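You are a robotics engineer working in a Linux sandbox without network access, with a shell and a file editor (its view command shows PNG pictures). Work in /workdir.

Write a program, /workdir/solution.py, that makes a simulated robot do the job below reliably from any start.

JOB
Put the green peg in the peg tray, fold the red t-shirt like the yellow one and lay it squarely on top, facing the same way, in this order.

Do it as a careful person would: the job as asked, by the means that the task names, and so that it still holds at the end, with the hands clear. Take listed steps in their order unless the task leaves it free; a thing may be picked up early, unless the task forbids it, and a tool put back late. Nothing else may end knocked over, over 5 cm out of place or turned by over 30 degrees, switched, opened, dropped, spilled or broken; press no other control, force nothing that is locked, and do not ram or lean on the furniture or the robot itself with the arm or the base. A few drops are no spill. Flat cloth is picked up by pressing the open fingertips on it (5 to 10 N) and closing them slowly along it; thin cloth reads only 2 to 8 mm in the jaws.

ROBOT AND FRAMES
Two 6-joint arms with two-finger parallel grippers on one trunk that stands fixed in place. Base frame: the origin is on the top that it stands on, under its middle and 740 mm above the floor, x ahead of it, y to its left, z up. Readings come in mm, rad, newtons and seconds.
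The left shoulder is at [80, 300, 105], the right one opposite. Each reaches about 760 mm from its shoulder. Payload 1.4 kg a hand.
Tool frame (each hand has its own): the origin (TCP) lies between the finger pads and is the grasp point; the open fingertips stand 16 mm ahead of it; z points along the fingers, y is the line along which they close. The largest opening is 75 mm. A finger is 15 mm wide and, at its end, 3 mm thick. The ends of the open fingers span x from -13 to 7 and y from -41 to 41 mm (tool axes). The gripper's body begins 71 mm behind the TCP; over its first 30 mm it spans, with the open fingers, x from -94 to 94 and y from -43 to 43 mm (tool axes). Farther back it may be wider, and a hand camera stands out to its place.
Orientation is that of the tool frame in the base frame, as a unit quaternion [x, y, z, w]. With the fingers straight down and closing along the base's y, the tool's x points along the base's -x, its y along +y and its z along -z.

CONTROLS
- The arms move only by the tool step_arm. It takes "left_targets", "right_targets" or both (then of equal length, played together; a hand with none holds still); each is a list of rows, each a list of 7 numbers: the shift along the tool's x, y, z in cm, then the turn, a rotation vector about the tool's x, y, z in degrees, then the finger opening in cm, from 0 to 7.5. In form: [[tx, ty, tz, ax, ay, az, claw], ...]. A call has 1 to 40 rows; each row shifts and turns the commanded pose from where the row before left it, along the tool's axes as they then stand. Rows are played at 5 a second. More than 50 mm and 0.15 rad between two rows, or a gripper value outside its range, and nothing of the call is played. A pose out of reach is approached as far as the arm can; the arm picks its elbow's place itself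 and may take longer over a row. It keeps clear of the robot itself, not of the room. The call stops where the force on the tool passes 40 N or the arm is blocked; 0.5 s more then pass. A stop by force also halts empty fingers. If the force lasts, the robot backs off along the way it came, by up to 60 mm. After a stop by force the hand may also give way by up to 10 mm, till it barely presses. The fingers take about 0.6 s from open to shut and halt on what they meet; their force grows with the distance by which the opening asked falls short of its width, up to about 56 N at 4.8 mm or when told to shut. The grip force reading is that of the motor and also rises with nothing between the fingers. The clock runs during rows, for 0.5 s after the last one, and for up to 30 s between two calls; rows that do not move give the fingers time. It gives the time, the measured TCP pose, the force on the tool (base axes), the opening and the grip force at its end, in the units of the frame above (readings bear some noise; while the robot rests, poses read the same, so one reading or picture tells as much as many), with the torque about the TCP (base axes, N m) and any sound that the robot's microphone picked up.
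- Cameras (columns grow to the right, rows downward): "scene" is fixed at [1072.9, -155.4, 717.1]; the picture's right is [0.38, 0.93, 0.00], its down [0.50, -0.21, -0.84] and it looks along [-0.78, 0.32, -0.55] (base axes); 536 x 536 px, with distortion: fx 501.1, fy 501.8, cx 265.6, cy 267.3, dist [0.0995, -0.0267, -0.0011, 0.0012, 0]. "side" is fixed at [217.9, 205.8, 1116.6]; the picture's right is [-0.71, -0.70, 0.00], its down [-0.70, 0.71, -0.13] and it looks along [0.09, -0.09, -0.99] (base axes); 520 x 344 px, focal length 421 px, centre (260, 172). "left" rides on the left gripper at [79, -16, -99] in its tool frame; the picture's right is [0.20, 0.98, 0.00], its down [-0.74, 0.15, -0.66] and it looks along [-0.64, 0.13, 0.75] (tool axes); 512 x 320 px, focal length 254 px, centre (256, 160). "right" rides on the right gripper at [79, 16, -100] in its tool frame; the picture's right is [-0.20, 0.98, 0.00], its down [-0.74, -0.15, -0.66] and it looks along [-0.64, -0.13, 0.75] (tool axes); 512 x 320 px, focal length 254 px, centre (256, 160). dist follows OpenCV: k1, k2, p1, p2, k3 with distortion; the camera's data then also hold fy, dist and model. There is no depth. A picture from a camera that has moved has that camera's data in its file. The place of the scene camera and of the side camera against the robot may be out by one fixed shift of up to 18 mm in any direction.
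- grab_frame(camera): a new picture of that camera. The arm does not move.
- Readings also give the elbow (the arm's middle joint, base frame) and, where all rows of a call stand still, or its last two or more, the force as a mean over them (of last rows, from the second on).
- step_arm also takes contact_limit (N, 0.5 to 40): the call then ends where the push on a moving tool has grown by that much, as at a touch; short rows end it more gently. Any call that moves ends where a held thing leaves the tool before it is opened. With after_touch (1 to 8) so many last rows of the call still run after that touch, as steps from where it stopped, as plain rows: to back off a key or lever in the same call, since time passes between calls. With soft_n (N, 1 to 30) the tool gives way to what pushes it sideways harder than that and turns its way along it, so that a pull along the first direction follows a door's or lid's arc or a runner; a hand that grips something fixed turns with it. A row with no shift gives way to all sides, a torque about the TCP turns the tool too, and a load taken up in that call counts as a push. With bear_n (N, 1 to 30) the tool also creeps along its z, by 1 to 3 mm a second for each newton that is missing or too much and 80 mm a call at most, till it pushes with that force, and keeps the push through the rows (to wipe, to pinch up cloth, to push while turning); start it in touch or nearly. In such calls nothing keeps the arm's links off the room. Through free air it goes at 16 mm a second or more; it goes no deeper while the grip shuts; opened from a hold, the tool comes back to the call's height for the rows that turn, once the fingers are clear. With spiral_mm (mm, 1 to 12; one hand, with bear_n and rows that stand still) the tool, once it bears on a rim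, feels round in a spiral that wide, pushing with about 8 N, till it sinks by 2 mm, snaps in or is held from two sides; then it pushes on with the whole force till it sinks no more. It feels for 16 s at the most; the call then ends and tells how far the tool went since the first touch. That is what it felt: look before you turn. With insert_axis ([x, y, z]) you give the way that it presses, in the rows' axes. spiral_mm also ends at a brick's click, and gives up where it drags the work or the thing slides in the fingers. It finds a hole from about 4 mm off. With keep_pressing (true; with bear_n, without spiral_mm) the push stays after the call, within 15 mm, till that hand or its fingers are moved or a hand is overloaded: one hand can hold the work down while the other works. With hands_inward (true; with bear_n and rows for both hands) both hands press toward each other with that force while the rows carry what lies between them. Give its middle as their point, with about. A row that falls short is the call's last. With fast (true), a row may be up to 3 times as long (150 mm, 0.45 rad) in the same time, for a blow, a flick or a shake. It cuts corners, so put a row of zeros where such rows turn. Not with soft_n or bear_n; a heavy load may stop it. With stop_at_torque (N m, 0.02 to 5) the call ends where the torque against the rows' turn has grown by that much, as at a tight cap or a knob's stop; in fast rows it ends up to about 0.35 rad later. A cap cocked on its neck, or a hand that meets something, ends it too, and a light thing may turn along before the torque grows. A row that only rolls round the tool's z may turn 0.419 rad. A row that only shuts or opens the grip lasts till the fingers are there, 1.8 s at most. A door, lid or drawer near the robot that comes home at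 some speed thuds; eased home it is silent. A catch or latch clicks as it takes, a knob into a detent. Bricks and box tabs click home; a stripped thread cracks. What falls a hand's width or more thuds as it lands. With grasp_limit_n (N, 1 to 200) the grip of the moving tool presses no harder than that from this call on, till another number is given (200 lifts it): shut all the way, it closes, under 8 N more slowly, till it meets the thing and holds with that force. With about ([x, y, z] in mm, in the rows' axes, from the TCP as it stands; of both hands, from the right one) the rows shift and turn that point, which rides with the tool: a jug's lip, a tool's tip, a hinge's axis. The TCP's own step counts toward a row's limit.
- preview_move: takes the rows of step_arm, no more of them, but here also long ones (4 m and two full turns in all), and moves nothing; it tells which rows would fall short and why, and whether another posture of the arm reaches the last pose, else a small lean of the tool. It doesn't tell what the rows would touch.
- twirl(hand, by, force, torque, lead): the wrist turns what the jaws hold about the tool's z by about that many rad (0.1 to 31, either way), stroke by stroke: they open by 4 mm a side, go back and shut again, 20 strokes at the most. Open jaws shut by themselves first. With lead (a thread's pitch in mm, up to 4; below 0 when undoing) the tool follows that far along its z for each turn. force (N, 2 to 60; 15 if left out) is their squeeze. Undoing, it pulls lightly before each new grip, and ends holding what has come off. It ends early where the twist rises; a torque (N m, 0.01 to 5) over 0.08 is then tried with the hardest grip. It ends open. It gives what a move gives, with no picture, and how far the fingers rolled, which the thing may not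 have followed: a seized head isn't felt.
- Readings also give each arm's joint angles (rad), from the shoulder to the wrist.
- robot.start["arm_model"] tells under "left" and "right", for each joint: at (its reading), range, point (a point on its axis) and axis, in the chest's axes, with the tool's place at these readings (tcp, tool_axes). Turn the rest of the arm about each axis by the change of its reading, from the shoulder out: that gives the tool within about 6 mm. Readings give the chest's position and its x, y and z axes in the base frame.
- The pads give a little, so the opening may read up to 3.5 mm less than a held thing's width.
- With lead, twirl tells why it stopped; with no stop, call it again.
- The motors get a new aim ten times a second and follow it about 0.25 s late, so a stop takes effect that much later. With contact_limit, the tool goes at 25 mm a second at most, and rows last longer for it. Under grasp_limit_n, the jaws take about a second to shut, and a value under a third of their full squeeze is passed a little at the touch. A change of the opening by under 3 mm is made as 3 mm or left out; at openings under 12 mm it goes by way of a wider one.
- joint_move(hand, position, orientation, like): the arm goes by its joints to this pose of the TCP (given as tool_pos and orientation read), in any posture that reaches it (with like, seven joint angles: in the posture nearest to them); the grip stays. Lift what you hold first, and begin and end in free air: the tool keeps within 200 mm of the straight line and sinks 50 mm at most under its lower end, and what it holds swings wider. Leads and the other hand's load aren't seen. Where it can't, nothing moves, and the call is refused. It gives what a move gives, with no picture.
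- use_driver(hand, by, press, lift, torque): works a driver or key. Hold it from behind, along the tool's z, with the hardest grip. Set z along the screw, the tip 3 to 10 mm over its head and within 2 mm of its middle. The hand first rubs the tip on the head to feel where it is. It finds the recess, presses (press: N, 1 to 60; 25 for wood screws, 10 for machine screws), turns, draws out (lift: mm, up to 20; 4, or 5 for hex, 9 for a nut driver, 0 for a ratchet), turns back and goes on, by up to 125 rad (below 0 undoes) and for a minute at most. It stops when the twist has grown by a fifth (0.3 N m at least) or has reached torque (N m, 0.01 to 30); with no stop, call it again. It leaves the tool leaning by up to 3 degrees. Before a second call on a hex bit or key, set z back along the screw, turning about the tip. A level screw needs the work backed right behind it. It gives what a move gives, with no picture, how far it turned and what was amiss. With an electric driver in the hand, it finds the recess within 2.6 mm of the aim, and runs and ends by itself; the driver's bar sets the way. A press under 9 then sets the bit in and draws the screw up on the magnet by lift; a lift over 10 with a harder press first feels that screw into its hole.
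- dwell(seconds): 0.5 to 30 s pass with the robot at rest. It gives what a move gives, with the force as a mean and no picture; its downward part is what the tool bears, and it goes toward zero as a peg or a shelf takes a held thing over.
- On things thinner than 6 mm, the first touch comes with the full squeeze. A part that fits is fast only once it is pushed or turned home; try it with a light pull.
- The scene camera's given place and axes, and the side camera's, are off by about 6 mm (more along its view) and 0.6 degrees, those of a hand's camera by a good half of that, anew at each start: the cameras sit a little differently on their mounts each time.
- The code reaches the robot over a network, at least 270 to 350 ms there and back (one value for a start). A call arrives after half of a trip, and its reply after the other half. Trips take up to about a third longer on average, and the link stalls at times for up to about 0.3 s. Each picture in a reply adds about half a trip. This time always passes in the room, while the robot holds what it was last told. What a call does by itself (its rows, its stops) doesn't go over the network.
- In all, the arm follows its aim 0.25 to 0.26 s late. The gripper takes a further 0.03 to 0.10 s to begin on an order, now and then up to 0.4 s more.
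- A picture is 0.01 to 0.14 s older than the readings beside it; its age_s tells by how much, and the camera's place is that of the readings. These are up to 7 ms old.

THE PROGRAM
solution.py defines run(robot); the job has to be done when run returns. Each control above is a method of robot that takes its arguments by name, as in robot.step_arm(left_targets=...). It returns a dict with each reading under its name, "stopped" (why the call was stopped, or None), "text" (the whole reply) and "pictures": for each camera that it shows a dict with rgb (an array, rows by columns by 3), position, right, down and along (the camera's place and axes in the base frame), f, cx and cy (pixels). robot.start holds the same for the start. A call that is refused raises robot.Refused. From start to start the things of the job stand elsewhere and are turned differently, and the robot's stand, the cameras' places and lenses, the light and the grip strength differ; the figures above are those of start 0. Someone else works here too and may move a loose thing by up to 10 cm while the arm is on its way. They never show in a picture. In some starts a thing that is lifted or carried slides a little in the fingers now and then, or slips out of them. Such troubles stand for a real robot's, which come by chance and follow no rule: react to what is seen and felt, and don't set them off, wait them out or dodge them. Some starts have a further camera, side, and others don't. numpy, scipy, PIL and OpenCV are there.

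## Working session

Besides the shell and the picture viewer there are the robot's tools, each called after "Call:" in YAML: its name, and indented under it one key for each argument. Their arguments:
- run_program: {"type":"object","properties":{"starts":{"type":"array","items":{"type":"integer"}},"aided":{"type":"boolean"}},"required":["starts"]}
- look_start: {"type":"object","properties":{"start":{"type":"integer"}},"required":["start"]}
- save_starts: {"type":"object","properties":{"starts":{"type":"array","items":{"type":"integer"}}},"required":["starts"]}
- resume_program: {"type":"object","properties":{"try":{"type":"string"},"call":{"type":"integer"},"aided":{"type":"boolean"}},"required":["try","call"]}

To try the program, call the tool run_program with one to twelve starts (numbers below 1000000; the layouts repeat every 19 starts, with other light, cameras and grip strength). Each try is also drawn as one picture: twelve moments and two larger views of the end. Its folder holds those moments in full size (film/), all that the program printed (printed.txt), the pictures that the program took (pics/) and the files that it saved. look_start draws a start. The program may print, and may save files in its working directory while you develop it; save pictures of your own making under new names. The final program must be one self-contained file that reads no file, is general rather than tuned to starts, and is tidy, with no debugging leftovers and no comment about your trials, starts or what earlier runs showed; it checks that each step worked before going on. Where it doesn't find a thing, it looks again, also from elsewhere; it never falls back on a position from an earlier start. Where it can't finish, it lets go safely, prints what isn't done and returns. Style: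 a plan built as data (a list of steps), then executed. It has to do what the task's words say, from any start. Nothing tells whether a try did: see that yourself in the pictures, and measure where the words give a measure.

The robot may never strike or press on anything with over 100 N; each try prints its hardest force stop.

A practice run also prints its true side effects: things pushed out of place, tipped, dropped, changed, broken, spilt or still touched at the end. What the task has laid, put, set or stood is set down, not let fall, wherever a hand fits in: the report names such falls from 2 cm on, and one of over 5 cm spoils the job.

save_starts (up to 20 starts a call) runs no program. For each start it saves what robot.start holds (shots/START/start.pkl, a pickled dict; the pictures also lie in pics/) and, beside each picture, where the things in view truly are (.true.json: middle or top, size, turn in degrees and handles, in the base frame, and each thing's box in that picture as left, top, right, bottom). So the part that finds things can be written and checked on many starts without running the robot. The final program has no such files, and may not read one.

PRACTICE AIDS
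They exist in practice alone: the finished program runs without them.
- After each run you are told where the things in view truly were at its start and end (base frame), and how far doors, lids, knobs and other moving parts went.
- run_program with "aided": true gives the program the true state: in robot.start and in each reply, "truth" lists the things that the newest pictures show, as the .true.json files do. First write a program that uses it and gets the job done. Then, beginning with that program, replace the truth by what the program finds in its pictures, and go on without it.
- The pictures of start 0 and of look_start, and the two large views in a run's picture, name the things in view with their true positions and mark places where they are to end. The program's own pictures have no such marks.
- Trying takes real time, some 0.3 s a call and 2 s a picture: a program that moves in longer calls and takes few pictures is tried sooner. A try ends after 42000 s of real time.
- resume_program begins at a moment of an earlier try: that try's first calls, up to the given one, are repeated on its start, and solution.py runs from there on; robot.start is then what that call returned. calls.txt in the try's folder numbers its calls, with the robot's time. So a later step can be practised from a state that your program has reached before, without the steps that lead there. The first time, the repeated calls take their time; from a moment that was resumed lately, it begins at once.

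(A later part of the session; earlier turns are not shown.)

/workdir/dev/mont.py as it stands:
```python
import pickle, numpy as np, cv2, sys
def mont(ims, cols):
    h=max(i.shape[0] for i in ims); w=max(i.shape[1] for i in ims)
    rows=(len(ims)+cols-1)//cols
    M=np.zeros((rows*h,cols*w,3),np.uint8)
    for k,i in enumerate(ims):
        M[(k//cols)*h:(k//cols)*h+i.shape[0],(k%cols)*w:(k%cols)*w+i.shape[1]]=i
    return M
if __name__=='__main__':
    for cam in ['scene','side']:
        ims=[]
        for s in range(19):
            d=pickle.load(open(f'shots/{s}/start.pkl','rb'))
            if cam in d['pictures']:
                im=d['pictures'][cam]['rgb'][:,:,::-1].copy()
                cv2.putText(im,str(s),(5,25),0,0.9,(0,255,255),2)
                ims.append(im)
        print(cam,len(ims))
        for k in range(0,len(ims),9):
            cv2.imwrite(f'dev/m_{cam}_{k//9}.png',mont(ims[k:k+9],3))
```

```bash
cd /workdir; cat dev/fin.py; cat dev/rep.py; cat dev/show.py; cat dev/ed.py
```

```text
"""python3 dev/fin.py RUN: packet against the pile, after laying and at the end"""
import sys; sys.path.insert(0,'/workdir/dev')
from rep import *
run=sys.argv[1]; only=sys.argv[2:]; ims=[]
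for d in sorted(glob.glob(f'/workdir/runs/{run}_start*'),key=lambda d:int(d.split('start')[1])):
    s=d.split('start')[1]
    if only and s not in only: continue
    st=states(run,s); side=[x for x in st if x['cam']=='side' and x['tag']!='slab']
    names=[x['tag'] for x in side]
    if 'lay_on_pile' not in names: continue
    lay=[x for x in side if x['tag']=='lay_on_pile'][-1]; end=side[-1]; sc=[x for x in st if x['cam']=='scene' and x['tag']=='lay_on_pile']
    line=f'{s:>4}'
    for x in (lay,end):
        T=x['truth']; r=T['red t-shirt']; c=S.TO_TABLE@r['centre']; cs=np.array([S.TO_TABLE@p for p in r['corners']])
        Vv,Uu=np.meshgrid(np.arange(c[1]+160,c[1]-160,-1.),np.arange(c[0]-150,c[0]+150,1.),indexing='ij'); v=view(x)
        im=cv2.remap(v.picture['rgb'][:,:,::-1].copy(),v.pixels(np.dstack([Uu,Vv,0*Uu+55])),None,cv2.INTER_CUBIC); im=np.uint8(np.clip(im*(170/max(1,np.percentile(im,80))),0,255))
        px=lambda p:(int(p[0]-c[0]+150),int(c[1]+160-p[1]))
        if x is lay:
            cl=c
            y=T['folded yellow t-shirt']; yc=S.TO_TABLE@y['centre']; a=math.radians(y['yaw']+45); up=S.toward(a); rt=-S.left_of(up)
            cv2.polylines(im,[np.array([px(p) for p in cs])],True,(0,255,0),1)
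            cv2.polylines(im,[np.array([px(yc+p[0]*up+p[1]*rt) for p in S.corners_of((216,176))])],True,(0,255,255),1)
            q=[((p-yc)@rt,(p-yc)@up) for p in cs]; q.sort(key=lambda p:math.atan2(p[1],p[0])); n=S.TO_TABLE@r['neck']-yc
            line+=' LL LR UR UL '+' '.join('(%+4.0f %+4.0f)'%p for p in q)+' neck (%+4.0f %+4.0f z%2.0f) mid (%+3.0f %+3.0f) top %d yaw %d'%(n@rt,n@up,r['neck'][2],(c-yc)@rt,(c-yc)@up,r['top_z'],y['yaw']+45)
        cv2.putText(im,s,(5,15),0,0.5,(0,255,255),1); ims.append(im)
    if sc:
        x=sc[-1]; v=view(x); p=v.pixels(cl[None])[0]; im=cv2.getRectSubPix(v.picture['rgb'][:,:,::-1].copy(),(225,240),tuple(map(float,p))); im=cv2.resize(im,(300,320),interpolation=cv2.INTER_CUBIC)
        ims.append(np.uint8(np.clip(im*(170/np.percentile(im,80)),0,255)))
    else: ims.append(ims[-1]*0)
    print(line)
cv2.imwrite('/workdir/dev/o.png',mont(ims,6))
"""rebuild the Views of a run: states(run,start) -> [(tag,cam,n,reading,picture,shift,whites,edge,truth)]"""
import sys,pickle,glob,numpy as np,cv2,math
sys.path.insert(0,'/workdir/dev')
from vt import S,R,paint
from show import snaps,load
from mont import mont
def states(run,s):
    d=f'/workdir/runs/{run}_start{s}'; out=[]; f=open(d+'/states.pkl','rb')
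    for tag,got,truth in snaps(d):
        try: rec=pickle.load(f); t,cam,n,reading,shift,whites,edge=rec[:7]
        except EOFError: break
        out.append(dict(tag=t,cam=cam,n=n,reading=reading,pic=load(got[cam]),shift=shift,whites=whites,edge=edge,truth=truth,file=got[cam],offsets=rec[7] if len(rec)>7 else None))
    return out
def view(x,own=False):
    a=S.Arms(R(x['reading']))
    if x.get('offsets'): a.offsets=x['offsets']
    return S.View(x['cam'],x['pic'],a,x['whites'][x['cam']],x['shift'])
"""python3 dev/show.py RUN cam tag[,tag..] [raw] [starts..]: ortho maps in table axes (right=-U.. up=-V) of tagged snaps"""
import cv2,sys,glob,json,numpy as np,os
sys.path.insert(0,'/workdir/dev')
from mont import mont
from ortho import project
U=np.array([1,1,0])/2**.5; V=np.array([-1,1,0])/2**.5
def load(f):
    c=json.load(open(f[:-4]+'.json')); c['rgb']=cv2.imread(f)[:,:,::-1].copy(); return c
def snaps(d):
    """[(tag, {cam: file}, truth)]"""
    fs=sorted(f for f in glob.glob(f'{d}/pics/*.png') if not os.path.basename(f).startswith('000_') and os.path.exists(f[:-4]+'.json')); out=[]
    if not os.path.exists(f'{d}/snaps.txt'): return out
    for l in open(f'{d}/snaps.txt'):
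        tag,cams,truth=eval(l); got={}
        for c in cams:
            if fs: got[c]=fs.pop(0); assert c in got[c],(c,got[c])
        out.append((tag,got,truth))
    return out
def uvmap(c,z=3,res=1.6,u0=-80,u1=560,v0=-460,v1=60):
    Vv,Uu=np.meshgrid(np.arange(v1,v0,-res),np.arange(u0,u1,res),indexing='ij')
    P=Uu[...,None]*U+Vv[...,None]*V+[0,0,z]
    uv=np.nan_to_num(project(c,P),nan=-9).astype(np.float32)
    im=cv2.remap(c['rgb'],uv[...,0]-0.5,uv[...,1]-0.5,cv2.INTER_LINEAR)[:,:,::-1].copy()
    px=lambda u,v:(int((u-u0)/res),int((v1-v)/res))
    for u in range(-100,900,100):
        for v in range(-400,200,100): cv2.circle(im,px(u,v),1 if u and v else 2,(255,255,0),-1)
    return im,px
if __name__=='__main__':
    run,cam,tags=sys.argv[1:4]; rest=sys.argv[4:]; raw='raw' in rest; only=[a for a in rest if a.isdigit()]; kw=dict((a.split('=')[0],float(a.split('=')[1])) for a in rest if '=' in a); cols=int(kw.pop('cols',0)); sc=kw.pop('sc',0.7)
    ims=[]
    for d in sorted(glob.glob(f'/workdir/runs/{run}_start*'),key=lambda d:int(d.split('start')[1].split('_')[0])):
        s=d.split('start')[1]
        if only and s not in only: continue
        for tag,got,truth in snaps(d):
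            if tag in tags.split(',') and cam in got:
                c=load(got[cam])
                if raw: im=cv2.resize(c['rgb'][:,:,::-1],None,fx=sc,fy=sc,interpolation=cv2.INTER_AREA if sc<1 else cv2.INTER_CUBIC)
                else:
                    im,px=uvmap(c,**kw); t=truth.get('red t-shirt')
                    if t:
                        for k,p in enumerate(t['own_corners']+[t['neck']]): cv2.putText(im,'0123n'[k],tuple(np.add(px(p@U,p@V),(-4,4)).tolist()),0,0.4,(0,255,0),1)
                cv2.putText(im,s+' '+tag,(5,20),0,0.7,(0,255,255),2); ims.append(im)
    cv2.imwrite('/workdir/dev/o.png',mont(ims,cols or (3 if len(ims)<10 else 4)))
def sub(f,a,b,n=1):
    f='/workdir/src/'+f if '/' not in f else f
    s=open(f).read(); assert a in s,(f,a); open(f,'w').write(s.replace(a,b) if n==0 else s.replace(a,b,n))
def block(f,start,end,new):
    """replace from start up to (not including) end"""
    f='/workdir/src/'+f if '/' not in f else f
    s=open(f).read(); i=s.index(start); j=s.index(end,i+1) if end else len(s); open(f,'w').write(s[:i]+new+s[j:])
```

```bash
cd /workdir; cat dev/r31.py; cat dev/fake2.py; cat dev/vt.py; cat dev/mont.py
```

```text
def run(robot):
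    n = layout(robot); job = Job(robot); arms = job.arms
    log('VARIANT', n)
    K = ('folded yellow t-shirt', 'folded blue t-shirt')
    DBG['truth'].update({t['name']: t for t in robot.start['truth'] if 'centre' in t})
    def slabs():
        for cam in ('side', 'scene', 'left'):
            T = {t['name']: t for t in robot.grab_frame(camera=cam)['truth'] if 'centre' in t}
            DBG['truth'].update(T)
            if all(k in T for k in K): break
        return [TO_TABLE @ DBG['truth'][k]['centre'] for k in K]
    def box(): 
        t = DBG['truth'][K[0]]; return Box(TO_TABLE @ t['centre'] * FLAT + 39 * UP, math.radians(t['yaw'] + 45), PILE_SIZE)
    job.look(); job.peg_in_tray()
    job.home = home = box()
    r = max((TO_TABLE @ p)[0] for p in DBG['truth']['red t-shirt']['own_corners'])
    goal = at(max(r + 140, 430), home.centre[1])
    def draw(goal, angle, force, ahead, stage, name):
        pile = box(); way = unit((goal - pile.centre) * FLAT)
        lead = ahead * way - 9 * INWARD + PILE_TOP * UP
        a, b = pile.centre * FLAT + lead, goal * FLAT + lead + 27 * way
        places = np.linspace(a, b, math.ceil(length(b - a) / 42) + 1)
        posture, spots = job.stance({"left": Pinch(places[0], left_of(unit((places.mean(0) - FOOT["left"]) * FLAT)))})
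        turns = np.linspace(0, np.clip(angle - pile.angle, -0.25, 0.25), len(places))
        postures = arms.through(posture, [{"left": gripping(place, turned(turn) @ spots["left"].closing)} for place, turn in zip(places, turns)])[0]
        job.touch(posture, 0, force)
        y, b = [TO_TABLE @ DBG['truth'][k]['centre'] for k in K]; out = []; rel0 = (y - b)[0]
        for group in ([[p] for p in postures[1:]] if stage else [postures]):
            arms.move([Leg([pressing(one, force) for one in group], 0, 14)])
            if stage:
                y1, b1 = slabs(); out.append((round((y1 - y) @ way), round((y1 - y - b1 + b) @ way))); y, b = y1, b1
        arms.move([Leg([arms.shifted(arms.posture(["left"]), 25 * UP)], 0, 14), Leg([arms.raised(postures[-1], 90)], 0)])
        y1, b1 = slabs(); out.append((round((y1 - y) @ way), round((y1 - y - b1 + b) @ way)))
        log('TRIAL', name, 'force', force, 'rel0 %d' % rel0, out, 'short %d' % ((goal - y1) @ way), 'angle', round(math.degrees(box().angle - angle)))
        return (y1 - b1)[0]
    t0 = time.time()
    for k in range(18):
        try:
            rel = draw(goal, math.radians(88), (14, 21)[k % 2], 42, True, 'in')
            job.pile = box(); job.push_pile(); y, b = slabs(); arms.boxes = [job.tray]
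            log('TRIAL push rel %d -> %d' % (rel, (y - b)[0]), (y - home.centre).round()[:2], round(math.degrees(box().angle - home.angle)))
            if abs((y - b)[0]) > 45 or y[0] - goal[0] < 60: break
        except Setback as e:
            log('SETBACK', e); job.let_go(); slabs()
        if time.time() - t0 > 3600: break
"""dry run: kinematic stand-in with drawn maps. python3 dev/fake2.py [-v] starts"""
import sys,pickle,json,glob,os,numpy as np,importlib.util,time,math,cv2
from scipy.spatial.transform import Rotation as Rot
sys.path.insert(0,'/workdir/dev')
from col import truth
def loadsol():
    spec=importlib.util.spec_from_file_location('sol','/workdir/solution.py'); S=importlib.util.module_from_spec(spec); spec.loader.exec_module(S); return S
HALF=[(0,15),(60,-5),(148,35),(243,115),(190,198),(148,178),(148,413)]
def shirt(stage,job,f):
    if stage=='heap': return None
    e=job.edge
    def st(pts,o,deg):
        up=S.toward(math.radians(deg)); return [S.at(*o)-t*up+s*S.left_of(up) for s,t in pts]
    other=[(-s,t) for s,t in HALF[::-1]]
    d=f.d; b=f.b; deg=-15 if e>-350 else -8
    hb=S.at(b-15,e+335)+413*S.toward(math.radians(deg))-148*S.left_of(S.toward(math.radians(deg)))
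    B=st([(225,140),(190,198),(148,178),(148,413)]+other[:-1],hb[:2]+S.at(0,min(305,-45-e)-312)[:2],deg)
    if stage=='open_heap': return [(65+d,-100),(370+d,-28),(372+d,-80),(345+d,-92),(470+d,-280),(300+d,-420),(150+d,-420),(80+d,-280),(0+d,-280)]
    if stage=='spread': return B
    if stage=='fold_in_half': return st([(0,15),(60,-5),(148,35),(190,20),(200,120),(148,178),(148,214),(-148,214),(-148,178),(-200,120),(-190,20),(-148,35),(-60,-5)],(300,job.middle[1]),0)
    return f.pile+S.corners_of((180,219))@S.turned(0.05)[:,:2].T
THICK=dict(left=3 if '-thin' in sys.argv else 5,right=3 if '-thin2' in sys.argv else 5)
class Fake:
    class Refused(Exception): pass
    def __init__(s,n):
        s.start=pickle.load(open(f'/workdir/shots/{n}/start.pkl','rb')); s.T=truth(n)
        s.start['truth']=list(s.T.values()); s.r=dict(s.start); s.r['text']=''; s.warn={}
    def say(s,*a):
        key=(S.DBG['tag'],a[0],a[1])
        if key not in s.warn: s.warn[key]=1; S.log('WARN',S.DBG['tag'],*a)
    def step_arm(s,**k):
        r=dict(s.r); P={}
        for h in S.HANDS:
            if h+'_targets' in k:
                p=np.array(r[h+'_tool_pos']);R=Rot.from_quat(r[h+'_orientation']).as_matrix(); rows=k[h+'_targets']; assert 0<len(rows)<=40; P[h]=[]
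                for row in rows:
                    m=3 if k.get('fast') else 1
                    assert np.linalg.norm(row[:3])<=5*m and np.radians(np.linalg.norm(row[3:6]))<=0.15*m and 0<=row[6]<=7.5,row
                    p=p+R@np.array(row[:3])*10; R=R@Rot.from_rotvec(np.radians(row[3:6])).as_matrix()
                    A=S.TO_TABLE@R; tip=S.TO_TABLE@p+A@S.TIP; q=S.joints_for(h,tip,A); P[h].append(q); t,_,b=S.chain(h,q); b=b[0]
                    if min((q-S.LOW).min(),(S.HIGH-q).min())<0.012 or S.length(t[0]-tip)>1: s.say('LIMIT',h,tip,np.degrees(q))
                    c=(np.linalg.norm(np.cross(b,S.POLE),axis=1)-S.RADII).min()
                    if c<52: s.say('POLE',h,tip,round(c))
                    if S.length((tip-S.FOOT[h])[:2])<195 and tip[2]<200: s.say('OWN',h,tip)
                r[h+'_tool_pos']=p.tolist(); r[h+'_orientation']=Rot.from_matrix(R).as_quat().tolist(); r[h+'_opening']=max(16 if S.DBG['tag']=='put_peg' else THICK[h],row[6]*10)
        for h in S.HANDS:
            if h not in P:
                A=S.TO_TABLE@Rot.from_quat(r[h+'_orientation']).as_matrix(); P[h]=[S.joints_for(h,S.TO_TABLE@r[h+'_tool_pos']+A@S.TIP,A)]*len(rows)
        a,b=(S.chain(h,np.array(P[h]))[2] for h in S.HANDS); G=np.linalg.norm(a[:,:,None]-b[:,None],axis=3)-S.RADII[:,None]-S.RADII; c=G.min(); i=np.unravel_index(G.argmin(),G.shape)
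        if c<24: s.say('CLOSE',S.DBG['n'],round(c),'row,ballL,ballR',[int(x) for x in i],'of',len(rows),[S.chain(h,P[h][i[0]])[0][0] for h in S.HANDS])
        r['clock']+=0.85+0.2*len(rows); s.r=r; return r
    def grab_frame(s,camera): return s.start
    def dwell(s,seconds): return s.r
def patch(f):
    def draw(pts):
        m=np.full(S.GRID_SHAPE,-1,np.float32); cv2.fillPoly(m,[S.cell_of(np.array([S.at(*p[:2]) for p in pts]))],1); return m
    def rect(n):
        t=f.T[n]; return S.TO_TABLE@t['centre']+S.corners_of(t['size'][:2])@S.turned(math.radians(t['yaw']-45))[:,:2].T
    f.stage='heap'
    def mp(job,colours,height,views=None):
        c=colours[0]
        if c=='red':
            pts=shirt(f.stage,job,f)
            if pts is None:
                t=f.T['red t-shirt']; oc=np.array(t['own_corners']); A=S.unit((S.TO_TABLE@(oc[3]-oc[2]))*S.FLAT)
                pts=[S.TO_TABLE@t['centre']+a*A+b*S.left_of(A) for a,b in [(-154,35),(-90,-60),(-20,-110),(50,-50),(117,0),(112,30),(0,90),(-100,75)]]
        elif c=='yellow' and hasattr(f,'pile'): pts=f.pile+S.corners_of((176,216))@S.turned(0.05)[:,:2].T
        elif c=='green' and hasattr(f,'peg'): pts=f.peg
        else: pts=rect({'green':'green peg','brown':'peg tray','yellow':'folded yellow t-shirt'}[c])
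        return np.where(S.GRID[...,1]<job.edge,np.float32(-1),draw(pts))
    S.Bench.map=mp
    def drawn(job,r,goal,*a): f.pile=goal*S.FLAT
    def pushed(job,r): f.pile=job.home.centre*S.FLAT
    def released(job,r,*a):
        f.stage=S.DBG['tag']
        if f.stage=='open_heap': f.d=np.clip(job.room()-280,200,230)-215; f.b=np.clip(job.room()-420,100,130)
    def pegged(job,r): f.peg=job.tray.centre+S.corners_of((100,16))@S.turned(job.tray.angle)[:,:2].T
    S.wrap(S.Job,'draw_pile',drawn); S.wrap(S.Job,'push_pile',pushed); S.wrap(S.Bench,'release',released); S.wrap(S.Job,'take_peg',pegged)
    S.Bench.blindness=lambda job,c: c=='scene'
    vm=S.View.map
    S.View.map=lambda v,c,h: draw(f.pile[:2]+S.corners_of((186,226))) if c==['yellow','blue'] else vm(v,c,h)
    S.View.collar=lambda v,near,up,reach:(near,0.5)
    S.View.front_edge=lambda v: -332. if (S.TO_TABLE@f.T['folded yellow t-shirt']['centre'])[1]>-190 else -382.
if __name__=='__main__':
    os.makedirs('/tmp/fk',exist_ok=True); os.chdir('/tmp/fk')
    for n in [int(a) for a in sys.argv[1:] if a.isdigit()]:
        for x in glob.glob('*'): os.remove(x)
        S=loadsol(); t=time.time(); f=Fake(n); patch(f); S.run(f); print('start',n,'cpu',round(time.time()-t,1),'clock',round(f.r['clock'],1))
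        print(''.join(l[:200].rstrip()+'\n' for l in open('log.txt') if '-v' in sys.argv or not l.startswith(('     ','   truth','   box','   again','   miss','   pinch','[','==','VAR'))),end='')
"""check detection on saved starts"""
import sys,pickle,glob,json,importlib.util,numpy as np,cv2,math,time
sys.path.insert(0,'/workdir/dev')
from col import truth,STARTS
from mont import mont
def loadsol():
    spec=importlib.util.spec_from_file_location('sol','/workdir/solution.py'); S=importlib.util.module_from_spec(spec); spec.loader.exec_module(S); return S
S=loadsol()
class R:
    def __init__(s,d): s.start=d
COL={'red':(0,0,255),'brown':(0,80,140),'yellow':(0,255,255),'green':(0,255,0),'blue':(255,0,0)}
def paint(v,z=10):
    px=v.pixels(S.GRID+z*S.UP); im=cv2.remap(v.picture['rgb'][:,:,::-1].copy(),px,None,cv2.INTER_LINEAR)
    known=v.sample(z)[1]; im[known==0]//=3
    for c in COL:
        m=np.uint8(v.map([c],z)>0); cs=cv2.findContours(m,cv2.RETR_LIST,cv2.CHAIN_APPROX_NONE)[0]; cv2.drawContours(im,[k for k in cs if len(k)>6],-1,COL[c],1)
    return im
if __name__=='__main__':
    cam=sys.argv[1]; ims=[]
    for s in map(int,sys.argv[2:]):
        d=pickle.load(open(f'/workdir/shots/{s}/start.pkl','rb')); a=S.Arms(R(d)); v=S.View(cam,d['pictures'][cam],a)
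        im=paint(v); e=v.front_edge(); r=int(S.cell_of(S.at(0,e))[1]); im[r,::4]=255; im=im[::-1].copy()
        cv2.putText(im,f'{s} {e:.0f}',(5,20),0,0.7,(0,255,255),2); ims.append(im[30:,50:650])
    cv2.imwrite('/workdir/dev/o.png',mont(ims,3))
import pickle, numpy as np, cv2, sys
def mont(ims, cols):
    h=max(i.shape[0] for i in ims); w=max(i.shape[1] for i in ims)
    rows=(len(ims)+cols-1)//cols
    M=np.zeros((rows*h,cols*w,3),np.uint8)
    for k,i in enumerate(ims):
        M[(k//cols)*h:(k//cols)*h+i.shape[0],(k%cols)*w:(k%cols)*w+i.shape[1]]=i
    return M
if __name__=='__main__':
    for cam in ['scene','side']:
        ims=[]
        for s in range(19):
            d=pickle.load(open(f'shots/{s}/start.pkl','rb'))
            if cam in d['pictures']:
                im=d['pictures'][cam]['rgb'][:,:,::-1].copy()
                cv2.putText(im,str(s),(5,25),0,0.9,(0,255,255),2)
                ims.append(im)
        print(cam,len(ims))
        for k in range(0,len(ims),9):
            cv2.imwrite(f'dev/m_{cam}_{k//9}.png',mont(ims[k:k+9],3))
```

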